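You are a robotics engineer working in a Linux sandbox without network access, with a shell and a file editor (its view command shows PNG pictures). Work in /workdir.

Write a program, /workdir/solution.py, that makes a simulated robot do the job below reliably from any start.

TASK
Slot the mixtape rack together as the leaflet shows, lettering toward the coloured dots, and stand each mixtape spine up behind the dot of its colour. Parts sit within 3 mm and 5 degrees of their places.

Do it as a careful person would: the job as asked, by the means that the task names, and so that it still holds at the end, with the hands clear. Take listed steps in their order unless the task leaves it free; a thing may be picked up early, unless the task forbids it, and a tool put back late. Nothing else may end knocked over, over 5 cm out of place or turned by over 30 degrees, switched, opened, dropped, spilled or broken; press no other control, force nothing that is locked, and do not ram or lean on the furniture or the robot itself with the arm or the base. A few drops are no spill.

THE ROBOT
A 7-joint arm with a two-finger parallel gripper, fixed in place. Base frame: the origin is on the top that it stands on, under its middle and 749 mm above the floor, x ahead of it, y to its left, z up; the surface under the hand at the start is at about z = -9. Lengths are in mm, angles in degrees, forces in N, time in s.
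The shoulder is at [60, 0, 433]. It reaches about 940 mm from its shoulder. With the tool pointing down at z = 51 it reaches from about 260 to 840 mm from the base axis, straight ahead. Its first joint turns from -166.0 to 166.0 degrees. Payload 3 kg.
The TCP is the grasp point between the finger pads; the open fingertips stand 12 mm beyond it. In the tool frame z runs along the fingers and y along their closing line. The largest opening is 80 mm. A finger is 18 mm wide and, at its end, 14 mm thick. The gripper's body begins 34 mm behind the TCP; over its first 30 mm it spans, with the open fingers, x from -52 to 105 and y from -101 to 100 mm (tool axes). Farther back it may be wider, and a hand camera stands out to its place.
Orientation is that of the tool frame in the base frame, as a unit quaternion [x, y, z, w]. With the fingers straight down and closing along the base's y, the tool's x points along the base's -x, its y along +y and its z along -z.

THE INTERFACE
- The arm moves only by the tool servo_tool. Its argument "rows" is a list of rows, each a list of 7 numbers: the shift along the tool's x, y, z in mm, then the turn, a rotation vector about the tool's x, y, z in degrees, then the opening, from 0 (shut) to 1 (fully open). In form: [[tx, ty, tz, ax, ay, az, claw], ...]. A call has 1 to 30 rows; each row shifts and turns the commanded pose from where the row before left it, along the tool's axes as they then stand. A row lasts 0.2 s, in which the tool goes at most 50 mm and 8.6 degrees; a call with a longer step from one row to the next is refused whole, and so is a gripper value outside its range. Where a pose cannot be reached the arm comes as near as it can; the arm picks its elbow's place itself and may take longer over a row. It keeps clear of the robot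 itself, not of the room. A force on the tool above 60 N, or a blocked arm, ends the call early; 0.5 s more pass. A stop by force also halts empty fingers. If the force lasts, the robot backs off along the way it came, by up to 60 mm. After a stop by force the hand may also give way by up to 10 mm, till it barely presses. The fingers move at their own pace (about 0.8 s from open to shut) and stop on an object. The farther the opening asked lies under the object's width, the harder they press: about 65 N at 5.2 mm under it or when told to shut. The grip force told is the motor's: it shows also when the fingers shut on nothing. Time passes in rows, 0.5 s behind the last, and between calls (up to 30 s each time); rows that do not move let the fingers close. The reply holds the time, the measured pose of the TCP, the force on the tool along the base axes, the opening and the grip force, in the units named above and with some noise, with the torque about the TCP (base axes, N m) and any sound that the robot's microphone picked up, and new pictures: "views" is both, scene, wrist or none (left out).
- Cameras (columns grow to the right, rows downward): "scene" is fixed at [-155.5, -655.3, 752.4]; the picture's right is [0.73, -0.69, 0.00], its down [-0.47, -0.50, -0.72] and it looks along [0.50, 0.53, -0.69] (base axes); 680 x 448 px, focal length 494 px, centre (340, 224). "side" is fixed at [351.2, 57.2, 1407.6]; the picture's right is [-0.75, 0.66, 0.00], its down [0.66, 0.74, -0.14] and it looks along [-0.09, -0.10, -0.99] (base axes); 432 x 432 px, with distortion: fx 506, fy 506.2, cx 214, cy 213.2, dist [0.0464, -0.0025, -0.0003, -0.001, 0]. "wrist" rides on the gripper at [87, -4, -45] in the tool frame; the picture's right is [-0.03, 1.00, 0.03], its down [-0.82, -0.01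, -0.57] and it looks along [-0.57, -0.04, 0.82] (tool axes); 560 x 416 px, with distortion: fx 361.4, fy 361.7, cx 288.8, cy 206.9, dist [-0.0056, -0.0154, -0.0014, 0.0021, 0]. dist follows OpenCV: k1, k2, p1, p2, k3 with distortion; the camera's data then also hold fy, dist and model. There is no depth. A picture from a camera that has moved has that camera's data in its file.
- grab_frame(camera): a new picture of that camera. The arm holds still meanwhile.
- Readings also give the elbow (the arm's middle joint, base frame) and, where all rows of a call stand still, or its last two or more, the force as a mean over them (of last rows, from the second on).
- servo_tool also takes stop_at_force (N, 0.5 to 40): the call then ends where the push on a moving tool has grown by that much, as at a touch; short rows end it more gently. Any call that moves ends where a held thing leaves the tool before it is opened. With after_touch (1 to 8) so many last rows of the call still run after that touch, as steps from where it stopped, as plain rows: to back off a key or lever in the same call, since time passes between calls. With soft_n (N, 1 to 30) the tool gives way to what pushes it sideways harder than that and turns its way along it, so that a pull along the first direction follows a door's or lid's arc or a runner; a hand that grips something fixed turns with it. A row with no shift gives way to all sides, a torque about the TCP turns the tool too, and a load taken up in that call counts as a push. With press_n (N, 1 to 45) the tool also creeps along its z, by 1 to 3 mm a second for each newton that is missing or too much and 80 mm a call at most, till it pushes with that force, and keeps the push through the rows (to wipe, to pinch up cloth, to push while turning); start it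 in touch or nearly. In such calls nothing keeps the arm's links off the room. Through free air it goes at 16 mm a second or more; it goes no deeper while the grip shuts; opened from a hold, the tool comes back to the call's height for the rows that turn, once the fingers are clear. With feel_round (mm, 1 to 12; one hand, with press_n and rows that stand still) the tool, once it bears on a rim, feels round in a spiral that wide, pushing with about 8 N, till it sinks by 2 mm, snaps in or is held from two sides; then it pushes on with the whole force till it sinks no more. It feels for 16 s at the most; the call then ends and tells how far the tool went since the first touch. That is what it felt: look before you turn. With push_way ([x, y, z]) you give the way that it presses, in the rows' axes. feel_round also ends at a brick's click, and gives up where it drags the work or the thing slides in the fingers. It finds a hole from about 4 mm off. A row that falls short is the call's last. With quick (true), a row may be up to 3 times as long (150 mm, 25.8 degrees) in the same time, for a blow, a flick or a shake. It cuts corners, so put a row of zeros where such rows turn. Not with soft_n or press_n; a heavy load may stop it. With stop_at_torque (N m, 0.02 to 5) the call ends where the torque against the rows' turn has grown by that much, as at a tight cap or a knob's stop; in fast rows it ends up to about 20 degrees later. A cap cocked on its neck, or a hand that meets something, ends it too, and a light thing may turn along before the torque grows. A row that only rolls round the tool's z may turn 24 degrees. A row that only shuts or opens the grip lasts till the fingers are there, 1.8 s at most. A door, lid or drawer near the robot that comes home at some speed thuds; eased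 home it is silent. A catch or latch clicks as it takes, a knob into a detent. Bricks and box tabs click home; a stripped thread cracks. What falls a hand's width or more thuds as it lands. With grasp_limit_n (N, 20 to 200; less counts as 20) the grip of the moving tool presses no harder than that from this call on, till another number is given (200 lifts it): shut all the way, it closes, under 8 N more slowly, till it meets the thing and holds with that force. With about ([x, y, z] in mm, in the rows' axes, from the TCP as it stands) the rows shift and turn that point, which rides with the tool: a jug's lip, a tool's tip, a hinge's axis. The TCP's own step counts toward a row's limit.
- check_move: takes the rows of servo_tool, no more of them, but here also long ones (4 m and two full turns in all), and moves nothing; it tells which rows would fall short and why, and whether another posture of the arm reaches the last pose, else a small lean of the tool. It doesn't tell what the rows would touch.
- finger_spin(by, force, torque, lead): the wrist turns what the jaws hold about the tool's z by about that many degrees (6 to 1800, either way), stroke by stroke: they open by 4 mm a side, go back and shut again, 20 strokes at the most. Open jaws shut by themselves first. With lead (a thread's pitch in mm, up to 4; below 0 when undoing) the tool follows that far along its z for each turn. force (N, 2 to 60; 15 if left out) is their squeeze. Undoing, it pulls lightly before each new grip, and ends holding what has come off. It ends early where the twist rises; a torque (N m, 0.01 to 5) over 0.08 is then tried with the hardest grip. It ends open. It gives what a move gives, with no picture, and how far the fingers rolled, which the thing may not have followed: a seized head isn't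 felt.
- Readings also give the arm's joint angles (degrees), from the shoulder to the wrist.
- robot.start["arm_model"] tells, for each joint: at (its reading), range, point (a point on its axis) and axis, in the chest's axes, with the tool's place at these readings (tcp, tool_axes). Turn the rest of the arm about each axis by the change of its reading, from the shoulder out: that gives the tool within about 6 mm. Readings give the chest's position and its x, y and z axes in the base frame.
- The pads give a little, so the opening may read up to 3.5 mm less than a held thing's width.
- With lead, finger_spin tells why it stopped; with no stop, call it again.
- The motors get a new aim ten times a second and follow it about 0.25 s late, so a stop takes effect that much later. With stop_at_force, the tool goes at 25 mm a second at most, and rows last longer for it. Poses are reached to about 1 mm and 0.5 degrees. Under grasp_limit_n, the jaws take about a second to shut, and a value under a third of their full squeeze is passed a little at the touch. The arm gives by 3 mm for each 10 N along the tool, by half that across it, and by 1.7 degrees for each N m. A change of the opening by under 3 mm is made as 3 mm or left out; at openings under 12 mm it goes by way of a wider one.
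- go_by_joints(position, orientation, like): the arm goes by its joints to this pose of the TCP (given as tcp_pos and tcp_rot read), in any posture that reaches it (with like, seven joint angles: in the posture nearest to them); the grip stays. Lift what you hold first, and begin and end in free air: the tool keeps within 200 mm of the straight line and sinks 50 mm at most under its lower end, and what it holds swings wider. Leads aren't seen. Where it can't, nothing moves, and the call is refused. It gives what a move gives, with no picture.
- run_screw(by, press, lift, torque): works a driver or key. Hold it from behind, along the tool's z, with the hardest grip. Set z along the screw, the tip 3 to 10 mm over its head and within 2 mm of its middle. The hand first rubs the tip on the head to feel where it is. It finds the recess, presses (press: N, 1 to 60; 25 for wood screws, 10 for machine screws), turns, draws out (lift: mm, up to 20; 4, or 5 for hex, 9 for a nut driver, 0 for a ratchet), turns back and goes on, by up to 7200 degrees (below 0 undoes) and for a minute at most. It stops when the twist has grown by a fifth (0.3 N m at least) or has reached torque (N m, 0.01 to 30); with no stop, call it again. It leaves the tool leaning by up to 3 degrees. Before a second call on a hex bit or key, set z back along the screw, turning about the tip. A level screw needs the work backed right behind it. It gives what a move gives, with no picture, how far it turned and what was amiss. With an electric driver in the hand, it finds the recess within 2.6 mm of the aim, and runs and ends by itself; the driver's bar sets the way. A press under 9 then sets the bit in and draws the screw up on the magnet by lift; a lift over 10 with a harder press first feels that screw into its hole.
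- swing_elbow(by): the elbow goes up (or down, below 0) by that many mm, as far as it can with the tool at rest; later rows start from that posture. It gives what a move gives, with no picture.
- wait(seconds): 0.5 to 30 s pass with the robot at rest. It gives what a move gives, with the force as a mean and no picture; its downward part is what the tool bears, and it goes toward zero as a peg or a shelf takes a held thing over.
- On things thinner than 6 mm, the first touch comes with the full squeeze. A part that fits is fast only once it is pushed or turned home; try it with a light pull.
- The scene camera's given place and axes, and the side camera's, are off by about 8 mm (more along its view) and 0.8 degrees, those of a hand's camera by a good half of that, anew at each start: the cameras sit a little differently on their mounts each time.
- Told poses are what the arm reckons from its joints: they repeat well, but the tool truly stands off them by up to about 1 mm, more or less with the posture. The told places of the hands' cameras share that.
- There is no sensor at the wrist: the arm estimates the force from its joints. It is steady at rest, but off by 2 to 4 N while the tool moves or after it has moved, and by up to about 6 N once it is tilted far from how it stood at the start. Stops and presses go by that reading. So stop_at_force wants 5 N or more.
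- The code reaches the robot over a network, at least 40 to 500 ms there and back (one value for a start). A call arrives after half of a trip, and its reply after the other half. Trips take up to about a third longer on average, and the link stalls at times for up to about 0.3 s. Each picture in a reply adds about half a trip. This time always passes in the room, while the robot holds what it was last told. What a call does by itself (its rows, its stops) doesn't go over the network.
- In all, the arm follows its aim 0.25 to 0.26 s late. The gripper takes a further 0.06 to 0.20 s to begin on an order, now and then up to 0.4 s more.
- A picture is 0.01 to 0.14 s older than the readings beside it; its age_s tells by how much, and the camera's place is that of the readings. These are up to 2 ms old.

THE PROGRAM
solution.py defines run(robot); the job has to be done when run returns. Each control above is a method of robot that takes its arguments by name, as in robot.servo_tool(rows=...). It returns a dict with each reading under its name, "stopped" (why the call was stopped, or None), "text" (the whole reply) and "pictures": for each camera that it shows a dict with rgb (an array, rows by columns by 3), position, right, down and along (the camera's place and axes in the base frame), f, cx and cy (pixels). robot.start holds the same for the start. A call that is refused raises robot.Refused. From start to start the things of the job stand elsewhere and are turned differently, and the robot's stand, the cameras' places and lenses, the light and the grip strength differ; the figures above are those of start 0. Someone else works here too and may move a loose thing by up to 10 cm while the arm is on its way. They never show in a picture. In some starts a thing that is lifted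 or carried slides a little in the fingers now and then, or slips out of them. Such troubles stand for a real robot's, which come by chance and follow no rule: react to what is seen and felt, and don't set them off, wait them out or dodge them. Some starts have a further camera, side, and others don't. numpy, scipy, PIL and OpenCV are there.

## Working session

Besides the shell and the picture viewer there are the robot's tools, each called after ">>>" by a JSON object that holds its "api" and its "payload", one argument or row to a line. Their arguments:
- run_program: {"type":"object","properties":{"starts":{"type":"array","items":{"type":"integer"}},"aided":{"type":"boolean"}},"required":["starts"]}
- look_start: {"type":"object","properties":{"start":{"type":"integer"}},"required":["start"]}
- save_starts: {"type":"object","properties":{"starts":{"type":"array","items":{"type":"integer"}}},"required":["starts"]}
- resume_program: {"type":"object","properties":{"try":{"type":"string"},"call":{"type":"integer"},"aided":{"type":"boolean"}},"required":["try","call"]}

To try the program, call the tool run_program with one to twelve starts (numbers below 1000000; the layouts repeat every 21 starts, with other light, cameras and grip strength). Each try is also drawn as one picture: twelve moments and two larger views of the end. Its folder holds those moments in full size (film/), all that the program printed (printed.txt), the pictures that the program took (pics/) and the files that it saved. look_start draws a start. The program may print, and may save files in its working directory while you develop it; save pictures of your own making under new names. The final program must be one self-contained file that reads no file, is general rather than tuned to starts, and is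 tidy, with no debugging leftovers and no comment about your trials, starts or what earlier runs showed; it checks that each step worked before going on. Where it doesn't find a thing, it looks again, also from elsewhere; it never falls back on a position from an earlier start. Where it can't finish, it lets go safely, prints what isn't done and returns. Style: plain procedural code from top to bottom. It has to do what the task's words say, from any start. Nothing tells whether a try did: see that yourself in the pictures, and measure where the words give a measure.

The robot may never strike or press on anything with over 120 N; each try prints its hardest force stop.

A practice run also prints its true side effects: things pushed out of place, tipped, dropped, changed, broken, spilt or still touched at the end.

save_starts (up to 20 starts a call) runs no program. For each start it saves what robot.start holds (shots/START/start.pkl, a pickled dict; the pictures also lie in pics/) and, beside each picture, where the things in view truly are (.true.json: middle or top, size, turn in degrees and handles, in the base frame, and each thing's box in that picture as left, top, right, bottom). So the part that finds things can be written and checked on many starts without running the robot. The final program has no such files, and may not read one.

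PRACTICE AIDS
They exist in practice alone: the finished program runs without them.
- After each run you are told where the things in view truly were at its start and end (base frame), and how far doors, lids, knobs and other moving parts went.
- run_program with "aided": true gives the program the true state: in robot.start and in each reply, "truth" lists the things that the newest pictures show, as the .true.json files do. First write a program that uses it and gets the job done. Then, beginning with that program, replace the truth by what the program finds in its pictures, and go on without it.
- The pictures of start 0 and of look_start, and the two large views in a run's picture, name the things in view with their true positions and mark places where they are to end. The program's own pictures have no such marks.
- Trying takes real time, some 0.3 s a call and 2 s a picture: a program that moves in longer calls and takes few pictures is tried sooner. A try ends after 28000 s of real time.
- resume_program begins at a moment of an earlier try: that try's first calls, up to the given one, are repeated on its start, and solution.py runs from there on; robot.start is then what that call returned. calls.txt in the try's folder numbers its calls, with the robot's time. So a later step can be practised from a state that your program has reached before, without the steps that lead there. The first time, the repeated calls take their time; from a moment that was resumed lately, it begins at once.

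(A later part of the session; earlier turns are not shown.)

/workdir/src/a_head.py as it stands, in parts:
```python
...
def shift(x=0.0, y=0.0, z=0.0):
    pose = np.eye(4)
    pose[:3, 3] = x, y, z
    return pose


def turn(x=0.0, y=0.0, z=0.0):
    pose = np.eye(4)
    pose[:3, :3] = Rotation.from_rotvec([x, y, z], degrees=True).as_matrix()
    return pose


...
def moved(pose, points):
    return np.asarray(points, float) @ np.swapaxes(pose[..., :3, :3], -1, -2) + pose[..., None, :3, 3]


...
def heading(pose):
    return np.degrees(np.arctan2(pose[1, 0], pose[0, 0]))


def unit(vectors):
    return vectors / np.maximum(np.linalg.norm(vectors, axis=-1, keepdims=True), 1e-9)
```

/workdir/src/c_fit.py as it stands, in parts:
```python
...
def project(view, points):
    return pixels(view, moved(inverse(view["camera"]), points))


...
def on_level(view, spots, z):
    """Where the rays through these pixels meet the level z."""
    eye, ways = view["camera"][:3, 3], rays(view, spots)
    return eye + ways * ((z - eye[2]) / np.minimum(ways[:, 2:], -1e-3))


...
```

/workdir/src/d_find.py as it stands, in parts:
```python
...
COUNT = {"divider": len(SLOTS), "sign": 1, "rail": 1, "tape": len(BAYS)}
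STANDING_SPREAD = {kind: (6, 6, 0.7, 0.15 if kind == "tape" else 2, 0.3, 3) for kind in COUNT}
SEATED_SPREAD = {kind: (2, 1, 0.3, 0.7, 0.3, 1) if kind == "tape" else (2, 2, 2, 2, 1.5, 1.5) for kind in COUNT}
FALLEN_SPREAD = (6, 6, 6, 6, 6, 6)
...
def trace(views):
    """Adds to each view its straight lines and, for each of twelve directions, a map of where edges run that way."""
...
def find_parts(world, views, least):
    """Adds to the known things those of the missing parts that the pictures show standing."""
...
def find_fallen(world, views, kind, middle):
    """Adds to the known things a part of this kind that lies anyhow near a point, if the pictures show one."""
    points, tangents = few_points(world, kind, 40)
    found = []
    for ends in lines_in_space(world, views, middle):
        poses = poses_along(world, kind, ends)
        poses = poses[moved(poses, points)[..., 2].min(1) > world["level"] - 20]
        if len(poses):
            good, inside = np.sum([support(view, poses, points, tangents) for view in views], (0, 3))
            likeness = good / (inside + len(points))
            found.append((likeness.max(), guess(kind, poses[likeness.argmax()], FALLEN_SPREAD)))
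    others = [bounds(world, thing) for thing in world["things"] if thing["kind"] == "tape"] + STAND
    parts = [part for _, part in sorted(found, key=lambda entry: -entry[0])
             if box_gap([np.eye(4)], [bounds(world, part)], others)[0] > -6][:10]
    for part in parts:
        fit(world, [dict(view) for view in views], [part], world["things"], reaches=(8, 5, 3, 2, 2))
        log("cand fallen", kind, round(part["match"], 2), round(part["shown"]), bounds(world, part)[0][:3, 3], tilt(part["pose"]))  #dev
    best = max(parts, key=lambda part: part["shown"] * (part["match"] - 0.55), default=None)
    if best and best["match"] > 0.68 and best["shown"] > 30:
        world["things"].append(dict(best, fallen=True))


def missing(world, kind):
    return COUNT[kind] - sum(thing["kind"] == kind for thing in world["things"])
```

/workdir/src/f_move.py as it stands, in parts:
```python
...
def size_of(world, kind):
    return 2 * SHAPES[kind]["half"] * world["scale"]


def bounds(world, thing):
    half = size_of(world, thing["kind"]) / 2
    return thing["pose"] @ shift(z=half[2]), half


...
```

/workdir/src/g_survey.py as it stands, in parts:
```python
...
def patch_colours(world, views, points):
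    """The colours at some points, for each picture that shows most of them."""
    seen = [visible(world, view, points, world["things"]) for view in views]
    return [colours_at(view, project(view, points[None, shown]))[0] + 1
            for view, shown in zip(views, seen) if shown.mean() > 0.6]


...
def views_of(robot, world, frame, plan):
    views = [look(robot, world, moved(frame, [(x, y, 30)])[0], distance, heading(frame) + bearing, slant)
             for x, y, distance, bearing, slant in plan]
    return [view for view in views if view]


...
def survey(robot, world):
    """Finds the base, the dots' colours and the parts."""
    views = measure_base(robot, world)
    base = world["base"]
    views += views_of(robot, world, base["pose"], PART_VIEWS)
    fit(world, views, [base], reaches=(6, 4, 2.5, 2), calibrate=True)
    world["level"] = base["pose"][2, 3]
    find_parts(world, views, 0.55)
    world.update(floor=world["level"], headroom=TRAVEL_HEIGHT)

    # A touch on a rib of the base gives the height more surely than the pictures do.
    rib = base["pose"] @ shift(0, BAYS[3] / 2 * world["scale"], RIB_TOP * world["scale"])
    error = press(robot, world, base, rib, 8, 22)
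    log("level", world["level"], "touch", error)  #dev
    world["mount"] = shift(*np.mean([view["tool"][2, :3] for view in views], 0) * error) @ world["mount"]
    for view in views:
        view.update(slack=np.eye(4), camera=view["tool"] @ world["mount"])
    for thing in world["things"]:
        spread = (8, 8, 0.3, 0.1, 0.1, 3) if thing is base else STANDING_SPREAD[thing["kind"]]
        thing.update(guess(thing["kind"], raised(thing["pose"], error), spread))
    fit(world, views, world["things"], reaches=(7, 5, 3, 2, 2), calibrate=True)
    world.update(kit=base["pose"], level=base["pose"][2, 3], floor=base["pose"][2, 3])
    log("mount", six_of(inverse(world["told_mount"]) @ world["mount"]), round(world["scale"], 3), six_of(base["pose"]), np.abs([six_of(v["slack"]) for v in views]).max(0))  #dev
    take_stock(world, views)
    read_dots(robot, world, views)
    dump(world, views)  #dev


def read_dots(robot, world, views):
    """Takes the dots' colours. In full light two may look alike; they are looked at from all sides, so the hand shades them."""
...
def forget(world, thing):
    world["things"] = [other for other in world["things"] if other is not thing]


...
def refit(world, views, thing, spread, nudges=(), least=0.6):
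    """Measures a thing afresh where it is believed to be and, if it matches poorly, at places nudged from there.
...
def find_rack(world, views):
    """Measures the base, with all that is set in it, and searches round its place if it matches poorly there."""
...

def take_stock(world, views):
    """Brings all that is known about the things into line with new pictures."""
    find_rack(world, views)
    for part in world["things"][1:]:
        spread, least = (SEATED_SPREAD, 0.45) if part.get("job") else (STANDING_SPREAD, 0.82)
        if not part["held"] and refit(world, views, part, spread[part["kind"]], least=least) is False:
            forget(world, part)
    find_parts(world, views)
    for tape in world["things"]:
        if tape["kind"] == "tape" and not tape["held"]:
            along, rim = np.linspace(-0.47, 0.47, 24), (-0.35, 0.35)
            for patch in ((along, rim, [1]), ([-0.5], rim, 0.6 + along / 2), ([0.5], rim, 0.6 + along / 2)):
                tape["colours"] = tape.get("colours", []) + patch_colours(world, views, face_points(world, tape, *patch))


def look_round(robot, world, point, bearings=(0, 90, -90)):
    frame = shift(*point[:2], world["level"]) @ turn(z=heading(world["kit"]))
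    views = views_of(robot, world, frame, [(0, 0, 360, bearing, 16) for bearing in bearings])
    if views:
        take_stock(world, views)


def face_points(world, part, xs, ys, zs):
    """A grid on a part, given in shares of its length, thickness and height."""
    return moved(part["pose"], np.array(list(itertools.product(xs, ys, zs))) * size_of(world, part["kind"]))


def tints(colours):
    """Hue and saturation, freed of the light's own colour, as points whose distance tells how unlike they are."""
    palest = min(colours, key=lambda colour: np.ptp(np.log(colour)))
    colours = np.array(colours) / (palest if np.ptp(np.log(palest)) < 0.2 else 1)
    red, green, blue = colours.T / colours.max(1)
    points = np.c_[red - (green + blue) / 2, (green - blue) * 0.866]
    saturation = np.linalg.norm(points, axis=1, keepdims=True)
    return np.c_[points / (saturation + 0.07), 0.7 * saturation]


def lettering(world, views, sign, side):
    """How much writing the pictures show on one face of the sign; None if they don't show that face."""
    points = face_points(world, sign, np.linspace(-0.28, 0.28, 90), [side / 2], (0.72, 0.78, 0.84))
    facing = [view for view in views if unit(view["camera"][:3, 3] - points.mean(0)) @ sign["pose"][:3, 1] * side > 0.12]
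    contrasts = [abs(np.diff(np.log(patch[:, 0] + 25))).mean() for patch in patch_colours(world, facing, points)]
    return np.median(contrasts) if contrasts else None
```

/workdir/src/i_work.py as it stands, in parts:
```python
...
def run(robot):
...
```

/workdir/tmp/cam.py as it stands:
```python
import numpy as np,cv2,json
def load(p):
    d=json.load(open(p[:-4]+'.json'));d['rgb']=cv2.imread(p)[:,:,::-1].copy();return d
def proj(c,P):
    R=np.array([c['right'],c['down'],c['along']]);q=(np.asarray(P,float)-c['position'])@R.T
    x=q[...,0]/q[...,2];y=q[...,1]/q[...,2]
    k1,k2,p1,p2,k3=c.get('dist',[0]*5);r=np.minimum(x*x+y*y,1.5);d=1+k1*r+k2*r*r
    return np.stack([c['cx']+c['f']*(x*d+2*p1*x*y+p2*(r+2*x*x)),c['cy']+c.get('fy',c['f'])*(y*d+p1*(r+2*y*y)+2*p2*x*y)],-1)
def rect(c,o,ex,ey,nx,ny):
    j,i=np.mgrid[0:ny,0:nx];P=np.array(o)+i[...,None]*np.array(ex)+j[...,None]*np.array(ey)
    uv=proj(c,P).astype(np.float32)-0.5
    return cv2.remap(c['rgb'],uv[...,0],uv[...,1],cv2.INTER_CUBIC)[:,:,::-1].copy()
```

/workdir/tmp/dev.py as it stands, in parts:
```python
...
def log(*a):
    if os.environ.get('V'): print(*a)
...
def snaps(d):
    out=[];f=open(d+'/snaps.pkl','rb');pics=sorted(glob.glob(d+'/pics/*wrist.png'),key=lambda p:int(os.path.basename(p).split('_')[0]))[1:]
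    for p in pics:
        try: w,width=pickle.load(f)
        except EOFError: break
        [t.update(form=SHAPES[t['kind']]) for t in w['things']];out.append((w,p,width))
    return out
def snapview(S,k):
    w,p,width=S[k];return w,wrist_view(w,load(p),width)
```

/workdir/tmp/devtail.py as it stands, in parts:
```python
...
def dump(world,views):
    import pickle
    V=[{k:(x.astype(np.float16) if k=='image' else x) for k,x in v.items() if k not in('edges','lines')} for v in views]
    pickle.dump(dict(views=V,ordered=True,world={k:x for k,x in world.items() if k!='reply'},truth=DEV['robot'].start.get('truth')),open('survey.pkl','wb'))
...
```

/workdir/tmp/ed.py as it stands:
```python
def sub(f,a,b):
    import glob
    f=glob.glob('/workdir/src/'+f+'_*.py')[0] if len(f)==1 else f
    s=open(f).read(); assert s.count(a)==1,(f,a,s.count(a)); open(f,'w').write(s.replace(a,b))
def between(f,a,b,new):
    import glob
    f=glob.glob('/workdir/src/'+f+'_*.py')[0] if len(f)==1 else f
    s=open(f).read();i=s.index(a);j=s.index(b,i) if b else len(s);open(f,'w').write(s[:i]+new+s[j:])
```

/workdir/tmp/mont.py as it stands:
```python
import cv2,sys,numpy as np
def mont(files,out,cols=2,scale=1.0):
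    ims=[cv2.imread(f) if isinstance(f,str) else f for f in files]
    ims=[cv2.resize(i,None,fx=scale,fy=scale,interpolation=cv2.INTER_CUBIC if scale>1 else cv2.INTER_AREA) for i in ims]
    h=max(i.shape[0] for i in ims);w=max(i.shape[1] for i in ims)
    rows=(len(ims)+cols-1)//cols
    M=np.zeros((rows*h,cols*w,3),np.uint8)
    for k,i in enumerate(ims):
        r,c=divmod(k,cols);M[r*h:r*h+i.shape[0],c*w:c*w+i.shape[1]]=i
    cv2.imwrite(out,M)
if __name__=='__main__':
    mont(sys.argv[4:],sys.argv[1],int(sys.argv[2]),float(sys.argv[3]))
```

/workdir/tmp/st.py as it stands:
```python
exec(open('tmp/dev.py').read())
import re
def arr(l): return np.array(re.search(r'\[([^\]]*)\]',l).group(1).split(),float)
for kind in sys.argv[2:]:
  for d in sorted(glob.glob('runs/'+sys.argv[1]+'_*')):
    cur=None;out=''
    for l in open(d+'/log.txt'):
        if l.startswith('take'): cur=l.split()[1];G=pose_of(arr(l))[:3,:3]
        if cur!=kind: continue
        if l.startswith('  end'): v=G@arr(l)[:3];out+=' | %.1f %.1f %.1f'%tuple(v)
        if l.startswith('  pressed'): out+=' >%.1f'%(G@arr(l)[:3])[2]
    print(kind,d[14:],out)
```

```bash
cd /workdir && cat > tmp/t11.py <<'E'
exec(open('tmp/dev.py').read())
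import subprocess
ims=[];keep=[]
for s in (42,44,48):
    o=subprocess.run(f'grep -A5 -m1 thud runs/024_start{s}/log.txt | grep snap',shell=True,capture_output=True,text=True).stdout
    S=snaps(f'runs/024_start{s}');ks=[int(l.split()[1])-1 for l in o.splitlines()[:3]]
    views=[snapview(S,k)[1] for k in ks];w=S[ks[0]][0];trace(views);t0=time.time()
    find_fallen(w,views,'tape',w['trouble at'] if 'trouble at' in w else on_level(views[0],[[288,207]],30)[0])
    t=w['things'][-1];keep.append((w,views))
    for v in views:
        c=project(v,bounds(w,t)[0][None,:3,3])[0].astype(int)
        im=np.clip(255*(v['image']/255)**0.7,0,255).astype(np.uint8)[:,:,::-1]
        ims.append(cv2.resize(cv2.getRectSubPix(im,(220,160),(float(c[0]),float(c[1]))),None,fx=2,fy=2,interpolation=cv2.INTER_CUBIC))
pickle.dump(keep,open('tmp/fallen.pkl','wb'))
mont(ims,'tmp/m.png',3,1)
E
python3 tmp/t11.py
```

```text
(no output)
```

View /workdir/tmp/m.png

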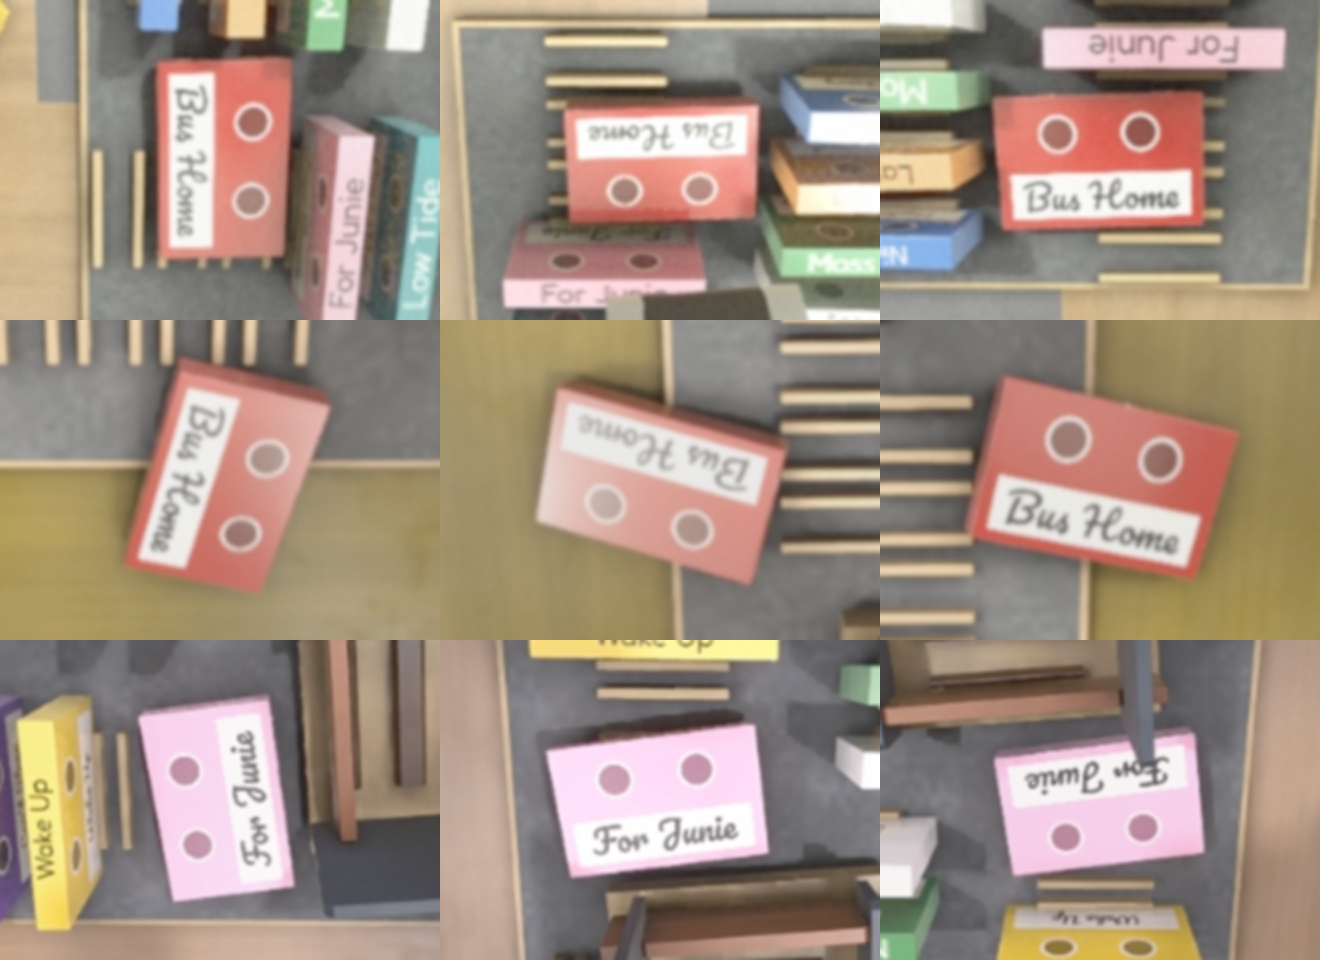

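```bash
cd /workdir && python3 tmp/st.py 024 tape | cut -c1-330; python3 tmp/st.py 024 divider sign rail | cut -c1-200;  grep -h -e TROUBLE runs/024_*/log.txt | cut -c1-110
```

```text
tape 42  | 0.3 -0.0 0.9 | 0.5 -0.1 0.8 | -0.4 0.2 1.5 >1.5 | 0.2 0.3 -0.4 | 0.5 0.2 -0.3 | 0.5 -0.3 3.3 >3.2
tape 44  | 0.5 0.0 -0.3 | -0.1 -0.1 0.3 | -0.7 0.1 0.8 | -1.4 0.3 0.2 | 1.5 0.1 0.0 | 0.3 -0.1 -0.0 | -0.1 -0.2 -0.0 | 0.1 -0.0 0.8
tape 45  | 0.3 -0.1 -0.2 | 0.0 -0.3 -0.0 | 0.3 -0.3 -0.5 | -0.3 0.0 -0.6 | 0.0 0.2 -0.8 | -0.4 -0.2 -0.0 | -0.1 0.2 0.0 | 1.0 -0.1 0.0 | -0.4 -0.3 -0.0
tape 48  | -0.8 0.1 0.4 | 0.0 0.3 0.3 | -0.0 0.0 0.1 | 0.1 0.1 0.2 | -0.3 0.1 0.4 | 0.8 0.5 0.2 | -0.2 0.3 -0.3 | -0.5 0.1 0.2
tape 50  | -0.4 0.1 -0.3 | 0.0 -0.1 -0.2 | 0.5 -0.1 -0.8 | -0.4 0.6 0.1 | -0.2 0.1 -0.5 | 0.1 0.5 -0.2 | 0.3 0.2 0.0 | 0.0 0.3 0.0 | -0.1 -0.2 -0.4
tape 53  | -0.3 -0.1 0.3 | -0.7 0.7 -0.2 | 0.0 0.2 -0.5 | 0.6 -0.2 0.8 | -0.1 0.3 -0.4 | 0.1 -0.3 0.6 | 0.7 -0.0 0.1 | -0.4 -0.0 0.1 | -0.1 -0.5 1.4 >1.3
tape 55  | 0.3 -0.1 -0.2 | 0.3 0.4 -0.1 | -0.6 -0.5 0.7 | 0.1 -0.5 0.1 | -0.1 0.4 0.3 | -0.2 -0.2 -0.1 | -0.2 0.3 0.5 | -0.0 0.6 0.1 | 1.1 0.2 -0.1
tape 56  | -0.4 -0.1 1.1 >0.4 | 0.6 0.6 -0.1 | -0.9 0.5 -0.3 | -0.3 -0.3 -0.2 | 0.4 -0.6 -0.2 | -0.1 0.6 0.2 | -0.3 -0.1 0.9 | 0.1 0.1 0.1 | 0.3 0.6 -0.4
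tape 57  | 0.1 0.0 -0.0 | -0.1 0.1 0.4 | 0.5 -0.2 -0.2 | -0.1 -0.3 -0.1 | 0.3 -0.4 0.5 | -0.0 0.2 1.3 >0.8 | 0.0 -0.0 0.3 | -0.7 0.1 1.2 >1.2 | 0.0 0.5 0.0
tape 59  | 0.7 -0.2 3.2 >3.2 | -0.1 -0.4 3.9 >3.8 | -0.2 -0.4 4.0 >3.9 | -0.6 -0.4 4.1 >4.1 | -0.6 -0.6 4.0 >3.7 | -0.6 0.0 42.2 | -0.0 -0.6 -0.5 | 0.5 0.1 -0.6 | 0.4 0.2 -0.9 | 0.0 0.4 2.5 >2.1 | 0.3 -0.3 3.0 >-1.7 | 0.0 0.2 -0.5 | -0.3 0.2 -0.7 | -0.7 0.2 -0.4
tape 60  | 0.6 0.2 2.0 >2.0 | -0.1 0.2 0.9 | -0.3 0.4 0.6 | -0.0 0.0 -0.2 | 0.1 -0.3 0.4 | 0.2 0.7 0.0 | 0.6 -0.5 0.6 | -0.1 0.0 0.5 | 0.4 -0.1 0.8
tape 62  | 0.2 -0.1 -0.6 | 0.1 0.4 0.0 | -0.2 0.5 -0.3 | 0.3 0.4 -1.0 | -0.7 -0.6 0.6 | -0.0 -0.2 -0.7 | 0.2 0.9 -1.3 | -0.0 0.6 -0.1 | 0.0 0.3 -0.1
divider 42  | -0.1 -0.1 -0.6 >-0.8 | 0.4 -0.5 -0.5 >-0.9 | 0.2 -0.2 -0.7 >-0.8 | 0.2 -0.1 -0.8 >-1.3
divider 44  | -0.0 0.4 -1.2 >-1.3 | 0.1 -0.3 -0.7 >-4.1 | -0.1 0.0 -0.2 >-0.3 | -0.3 -0.2 -0.5 >-0.7
divider 45  | 0.5 0.1 0.5 >0.4 | 0.1 0.2 -0.3 >-0.2 | 0.1 0.1 13.1 >-0.5 | 0.0 0.0 -0.3 >-0.8
divider 48  | 0.3 -0.6 -0.6 >-0.6 | 0.2 -0.2 0.2 >0.0 | 0.4 -0.5 13.7 >-0.0 | 0.5 -0.3 -0.2 >-0.2
divider 50  | 0.1 -0.1 -0.4 >-0.5 | -0.0 0.1 0.6 >0.4 | -0.4 0.4 0.2 >-0.4 | -0.1 -0.0 -1.2 >-1.2
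divider 53  | -0.2 -0.3 -0.5 >-0.7 | 0.5 0.1 -0.1 >-0.1 | -0.5 0.2 13.2 >-0.6 | 0.0 0.1 -0.4 >-0.4
divider 55  | -0.2 -0.0 10.4 >5.7 >-0.6 | -0.1 0.0 13.1 >13.0 >-0.1 | 0.1 -0.3 12.8 >1.4 >-0.7 | -0.1 -0.0 13.0 >6.4 >-0.4
divider 56  | -0.4 -0.1 -0.1 >-0.5 | -0.3 0.2 -0.9 >-0.9 | 0.2 0.0 -0.6 >-0.7 | -1.0 -0.0 0.2 >-0.5
divider 57  | -0.2 -0.1 -0.6 >-0.8 | 0.1 -0.2 -0.3 >-0.3 | 0.5 0.6 0.1 >-0.3 | 0.4 0.1 -0.4 >-0.7
divider 59  | -0.4 -0.3 -0.0 >-0.3 | -0.5 0.1 1.0 >0.3 | 0.1 -0.2 0.2 >-0.7 | 0.4 0.1 -0.5 >-0.5
divider 60  | 0.2 -0.2 0.3 >0.2 | 0.0 0.2 -0.3 >-0.4 | -0.1 0.5 -0.2 >-0.2 | 0.1 0.4 0.2 >0.1
divider 62  | 0.0 -0.3 2.7 >-0.7 | -0.0 -0.1 12.5 >-0.4 | 0.0 -0.1 12.5 >-0.4 | -0.3 -0.1 7.5 >-0.7
sign 42  | 0.4 -0.2 0.6 >0.4
sign 44  | 0.5 -0.2 17.9 >0.1
sign 45  | 0.4 0.0 0.6 >0.8
sign 48  | -0.0 0.1 0.7 >0.9
sign 50  | -0.2 0.1 0.0 >-0.1
sign 53  | 0.7 0.4 0.8 >0.8
sign 55  | -0.4 0.0 0.9 >0.5
sign 56  | -0.4 -0.5 -0.2 >-0.4
sign 57  | -0.4 -0.2 0.5 >0.4
sign 59  | -0.3 -0.2 0.6 >0.5
sign 60  | 0.1 -0.1 0.6 >0.6
sign 62  | 0.6 0.5 -0.3 >-0.4
rail 42  | -0.5 0.1 -0.3 >-0.3
rail 44  | -0.0 -0.1 -0.3 >-0.5
rail 45  | 0.6 0.1 1.5 >1.5 >1.4 >1.3
rail 48  | -0.1 -0.3 15.9 >3.6 >1.2 >-0.3
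rail 50  | -0.1 -0.0 0.4 >0.3
rail 53  | 0.1 0.6 15.9 >0.0
rail 55  | -0.7 0.4 -0.4 >-0.6
rail 56  | -0.4 -0.1 -0.3 >-0.4
rail 57  | -0.4 -0.6 -0.0 >-0.0
rail 59  | -0.7 0.2 17.0 >0.9
rail 60  | 0.9 -0.4 -1.3 >-5.6
rail 62  | 0.2 -0.3 25.2 >7.9 >0.3
TROUBLE the front rail the fingers don't hold it [167.0 -175.7 27.8 -117.6 -104.5 -31.4]
TROUBLE the mixtape for dot 1 the fingers don't hold it [302.9 -476.4 200.4 15.2 169.3 -1.7]
TROUBLE the mixtape for dot 2 it isn't seen standing anywhere [323.8 -110.6 154.7 -15.7 -168.8 -0.9]
TROUBLE the mixtape for dot 1 the arm was stopped on its way (the held thing left the tool; the commanded pose
TROUBLE the mixtape for dot 1 it isn't seen standing anywhere [196.8 -251.7 306.1 -146.9 -67.6 -44.0]
TROUBLE the mixtape for dot 8 the arm was stopped on its way (the held thing left the tool; the commanded pose
TROUBLE the mixtape for dot 8 no grip reaches both the part and its place [405.6 -267.7 307.5 -105.3 -128.8 -1
TROUBLE the mixtape for dot 8 no grip reaches both the part and its place [404.1 -240.6 307.9 -105.3 -128.7 -1
TROUBLE the mixtape for dot 8 no grip reaches both the part and its place [402.2 -213.7 307.3 -105.3 -128.8 -1
TROUBLE the mixtape for dot 3 no grip reaches both the part and its place [342.2 -140.1 164.7 -23.6 178.3 -0.2
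TROUBLE the mixtape for dot 1 it isn't seen standing anywhere [344.7 -182.2 165.6 -23.3 177.9 -0.2]
TROUBLE the mixtape for dot 3 the fingers don't hold it [247.3 -561.4 208.4 18.6 169.1 -1.4]
TROUBLE the mixtape for dot 4 the fingers don't hold it [809.0 166.6 192.5 162.4 -77.5 0.5]
TROUBLE the mixtape for dot 5 the fingers don't hold it [299.7 -393.2 105.2 -176.4 21.4 15.9]
TROUBLE the front rail the fingers did not get round it [167.3 -190.9 32.7 -117.0 -105.1 -31.4]
TROUBLE the mixtape for dot 8 the fingers did not get round it [301.8 -221.2 104.3 -10.3 -179.6 3.6]
TROUBLE the mixtape for dot 8 the fingers did not get round it [295.2 -220.1 104.1 -9.5 -179.6 3.6]
TROUBLE the mixtape for dot 8 the fingers did not get round it [289.8 -218.6 104.0 -9.3 -179.4 2.7]
TROUBLE the mixtape for dot 8 the fingers did not get round it [308.1 -222.0 103.9 -9.7 -179.6 2.7]
TROUBLE the mixtape for dot 8 the fingers did not get round it [274.1 -217.7 105.5 -9.5 -169.4 2.7]
TROUBLE the mixtape for dot 5 the arm refused a move (it found no way there; nothing moved) [218.4 -8.2 140.4 
TROUBLE the mixtape for dot 5 there is no clear way for the arm [211.8 -236.3 359.2 -131.0 118.5 6.4]
```

```bash
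cd /workdir && cat > tmp/t12.py <<'E'
import glob,re,collections,json,numpy as np
for d in sorted(glob.glob('runs/02[24]_*')):
    m=collections.defaultdict(list);on=False
    for l in open(d+'/log.txt'):
        if l.startswith('mount'): on=True
        if l.startswith('dots') or l.startswith('take'): break
        if on and l.startswith('  refit'): m[l.split()[1]].append(float(l.split()[-2]))
    print(d[5:],{k:(min(v),len(v)) for k,v in m.items()})
for s in sorted(glob.glob('shots/*'))[:21]:
    T=json.load(open(s+'/pics/000_scene.true.json'))['things']
    print(s,[(t['name'][-7:],t['foot_top_z'][0]) for t in T if t['name'] in('rack sign','mixtape rack leaflet')],end=' ')
E
python3 tmp/t12.py; grep -n "match.*>" runs/024_start42/solution.py
```

```text
022_start22 {'base': (0.95, 1), 'tape': (0.88, 9), 'sign': (0.92, 1), 'divider': (0.88, 4), 'rail': (0.94, 1)}
022_start23 {'base': (0.95, 1), 'tape': (0.9, 9), 'sign': (0.94, 1), 'divider': (0.93, 4), 'rail': (0.97, 1)}
022_start24 {'base': (0.96, 1), 'sign': (0.95, 1), 'tape': (0.92, 9), 'divider': (0.95, 4), 'rail': (0.97, 1)}
022_start25 {'base': (0.95, 1), 'tape': (0.94, 9), 'divider': (0.93, 4), 'sign': (0.94, 1), 'rail': (0.94, 1)}
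022_start26 {'base': (0.95, 1), 'tape': (0.93, 9), 'sign': (0.92, 1), 'divider': (0.92, 4), 'rail': (0.91, 1)}
022_start27 {'base': (0.93, 1), 'tape': (0.89, 9), 'sign': (0.9, 1), 'divider': (0.87, 4), 'rail': (0.93, 1)}
022_start28 {'base': (0.95, 1), 'tape': (0.93, 9), 'divider': (0.91, 4), 'sign': (0.94, 1), 'rail': (0.95, 1)}
022_start29 {'base': (0.96, 1), 'tape': (0.94, 9), 'sign': (0.95, 1), 'rail': (0.96, 1), 'divider': (0.93, 4)}
022_start31 {'base': (0.97, 1), 'tape': (0.95, 9), 'divider': (0.92, 4), 'sign': (0.95, 1), 'rail': (0.97, 1)}
022_start32 {'base': (0.93, 1), 'tape': (0.88, 9), 'sign': (0.91, 1), 'divider': (0.87, 4), 'rail': (0.91, 1)}
022_start33 {'base': (0.93, 1), 'tape': (0.88, 9), 'sign': (0.9, 1), 'rail': (0.93, 1), 'divider': (0.9, 4)}
022_start34 {'base': (0.97, 1), 'tape': (0.92, 9), 'sign': (0.93, 1), 'rail': (0.95, 1), 'divider': (0.92, 4)}
024_start42 {'base': (0.92, 1), 'tape': (0.89, 9), 'divider': (0.88, 4), 'sign': (0.85, 1), 'rail': (0.89, 1)}
024_start44 {'base': (0.91, 1), 'tape': (0.88, 9), 'divider': (0.87, 4), 'sign': (0.85, 1), 'rail': (0.88, 1)}
024_start45 {'base': (0.97, 1), 'tape': (0.91, 9), 'divider': (0.91, 4), 'sign': (0.91, 1), 'rail': (0.93, 1)}
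024_start48 {'base': (0.95, 1), 'tape': (0.92, 9), 'sign': (0.92, 1), 'divider': (0.68, 4), 'rail': (0.95, 1)}
024_start50 {'base': (0.91, 1), 'tape': (0.86, 9), 'divider': (0.86, 4), 'rail': (0.9, 1), 'sign': (0.84, 1)}
024_start53 {'base': (0.93, 1), 'tape': (0.9, 9), 'divider': (0.87, 4), 'sign': (0.88, 1), 'rail': (0.88, 1)}
024_start55 {'base': (0.95, 1), 'tape': (0.92, 9), 'divider': (0.88, 4), 'sign': (0.91, 1), 'rail': (0.93, 1)}
024_start56 {'base': (0.92, 1), 'tape': (0.9, 9), 'rail': (0.93, 1), 'sign': (0.87, 1), 'divider': (0.88, 4)}
024_start57 {'base': (0.94, 1), 'tape': (0.89, 9), 'sign': (0.89, 1), 'divider': (0.89, 4), 'rail': (0.94, 1)}
024_start59 {'base': (0.95, 1), 'tape': (0.92, 9), 'divider': (0.92, 4), 'sign': (0.92, 1), 'rail': (0.95, 1)}
024_start60 {'base': (0.93, 1), 'tape': (0.87, 9), 'sign': (0.9, 1), 'rail': (0.92, 1), 'divider': (0.88, 4)}
024_start62 {'base': (0.97, 1), 'divider': (0.93, 4), 'tape': (0.91, 9), 'sign': (0.95, 1), 'rail': (0.96, 1)}
shots/0 [('ck sign', 0.0), ('leaflet', -9.0)] shots/1 [('ck sign', 0.0), ('leaflet', -10.0)] shots/10 [('ck sign', 6.0)] shots/11 [('ck sign', 9.0)] shots/12 [('ck sign', 3.0)] shots/13 [('ck sign', 7.0), ('leaflet', -3.0)] shots/14 [('ck sign', 4.0), ('leaflet', -6.0)] shots/15 [('ck sign', 1.0)] shots/17 [('ck sign', 4.0)] shots/18 [('ck sign', 1.0), ('leaflet', -8.0)] shots/19 [('ck sign', 0.0)] shots/2 [('ck sign', 3.0)] shots/20 [('ck sign', 5.0)] shots/21 [('ck sign', 0.0), ('leaflet', -9.0)] shots/26 [('ck sign', 5.0)] shots/3 [('ck sign', 9.0)] shots/4 [('ck sign', 1.0)] shots/6 [('ck sign', 9.0), ('leaflet', 0.0)] shots/7 [('ck sign', 7.0)] shots/8 [('ck sign', 6.0)] shots/9 [('ck sign', 5.0)] 486:            if part["match"] > 0.55:
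810:        if likeness > 0.35 and base["match"] > 0.65 and base["shown"] > 100:
953:        if trial["shown"] < 2 or (trial is best and trial["match"] > 0.87 and (thing["held"] or np.allclose(nudge, np.eye(4)))):
```

```bash
cd /workdir && cat > tmp/e1.py <<'E'
exec(open('tmp/ed.py').read())
# ---- d_find
sub('d','''    """Adds to the known things a part of this kind that lies anyhow near a point, if the pictures show one."""''',
'''    """Adds to the known things a part of this kind that lies anyhow near a point. Tells whether the pictures show one."""''')
sub('d','''    if best and best["match"] > 0.68 and best["shown"] > 30:
        world["things"].append(dict(best, fallen=True))
''','''    if best and best["match"] > world["good match"] - 0.03 and best["shown"] > 20:
        world["things"].append(dict(best, fallen=True))
        return True
    return False
''')
# ---- g_survey
sub('g','''    world.update(kit=base["pose"], level=base["pose"][2, 3], floor=base["pose"][2, 3])
''','''    world.update({"kit": base["pose"], "level": base["pose"][2, 3], "floor": base["pose"][2, 3], "good match": 0.86 * base["match"]})
''')
sub('g','''    take_stock(world, views)
    read_dots(robot, world, views)
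''','''    take_stock(world, views)
    read_tapes(world, views)
    read_dots(robot, world, views)
''')
between('g','def take_stock','def face_points','''def take_stock(world, views):
    """Brings what is known about the rack and the loose parts into line with new pictures."""
    find_rack(world, views)
    for part in world["things"][1:]:
        if part.get("job"):
            found = part["kind"] != "tape" or refit(world, views, part, SEATED_SPREAD["tape"], least=0.45)
        else:
            spread = FALLEN_SPREAD if part.get("fallen") else STANDING_SPREAD[part["kind"]]
            found = refit(world, views, part, spread, least=world["good match"])
        if found is False:
            forget(world, part)
    find_parts(world, views, world["good match"])


def read_tapes(world, views):
    """Adds to what is known of each mixtape's colour, from the rims of its spine and ends."""
    along, rim = np.linspace(-0.47, 0.47, 24), (-0.35, 0.35)
    patches = [(along, rim, [1]), ([-0.5], rim, 0.6 + along / 2), ([0.5], rim, 0.6 + along / 2)]
    for tape in parts_of(world, "tape"):
        for patch in patches + [(along, [side], [0.92]) for side in (-0.5, 0.5) if tape.get("fallen")]:
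            tape["colours"] = tape.get("colours", []) + patch_colours(world, views, face_points(world, tape, *patch))


def look_round(robot, world, point, bearings):
    """Looks at the place under a point from several sides, for parts that have been moved or have fallen."""
    frame = shift(*point[:2], world["level"]) @ turn(z=heading(world["kit"]))
    views = views_of(robot, world, frame, [(0, 0, 370, bearing, 22) for bearing in bearings])
    if views:
        take_stock(world, views)
        for kind in COUNT:
            while len(views) > 2 and missing(world, kind) and find_fallen(world, views, kind, point):
                print(f"A {kind} has left its place and is found again.")
        read_tapes(world, views)


''')
between('g','def lettering',None,'''def lettering(world, views, part, side):
    """How much writing the pictures show on one face of the sign or on a mixtape's label; None if they don't show it."""
    reach, height = (0.28, 0.78) if part["kind"] == "sign" else (0.1, 0.27)
    points = face_points(world, part, np.linspace(-reach, reach, 90), [side / 2], height + np.array([-0.06, 0, 0.06]))
    facing = [view for view in views if unit(view["camera"][:3, 3] - points.mean(0)) @ part["pose"][:3, 1] * side > 0.12]
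    contrasts = [abs(np.diff(np.log(patch[:, 0] + 25))).mean() for patch in patch_colours(world, facing, points)]
    return np.median(contrasts) if contrasts else None


''')
between('d','def missing',None,'''def parts_of(world, kind):
    return [thing for thing in world["things"] if thing["kind"] == kind]


def missing(world, kind):
    return COUNT[kind] - len(parts_of(world, kind))


''')
E
python3 tmp/e1.py; cat > tmp/t13.py <<'E'
exec(open('tmp/dev.py').read())
def sc(w,views,t):
    h=size_of(w,'tape')[2];P=t['pose'];out=[]
    for p in (P,P@shift(z=h)@turn(y=180)):
        t['pose']=p;out.append(max(lettering(w,views,t,s) or 0 for s in (-1,1)))
    t['pose']=P
    return np.array(out)
for w,views in pickle.load(open('tmp/fallen.pkl','rb')):
    t=w['things'][-1];print(sc(w,views,t),project(views[2],moved(t['pose'],[(0,0,0),(0,0,60)]))[:,1])
for d in sorted(glob.glob('runs/024_*'))[:4]:
    D=pickle.load(open(d+'/survey.pkl','rb'));w=D['world'];views=D['views']
    for v in views: v['image']=v['image'].astype(np.float32)
    print(*[sc(w,views,t) for t in parts_of(w,'tape')])
E
python3 tmp/t13.py
```

```text
[0.02 0.12] [115.41 175.15]
[0.01 0.14] [116.98 183.19]
[0.17 0.  ] [193.22 244.89]
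[0.2  0.06] [0.15 0.05] [0.07 0.04] [0.03 0.05] [0.03 0.07] [0.07 0.05] [0.07 0.17] [0.06 0.03] [0.   0.21]
[0.2  0.04] [0.18 0.02] [0.06 0.07] [0.05 0.06] [0.07 0.08] [0.07 0.05] [0.07 0.06] [0.02 0.22] [0.   0.29]
[0.23 0.04] [0.21 0.04] [0.1  0.05] [0.07 0.04] [0.06 0.06] [0.   0.13] [0.1  0.04] [0.04 0.09] [0.1  0.07]
[0.21 0.05] [0.23 0.06] [0.08 0.09] [0.06 0.05] [0.08 0.03] [0.05 0.04] [0.   0.04] [0.03 0.34] [0.08 0.03]
```

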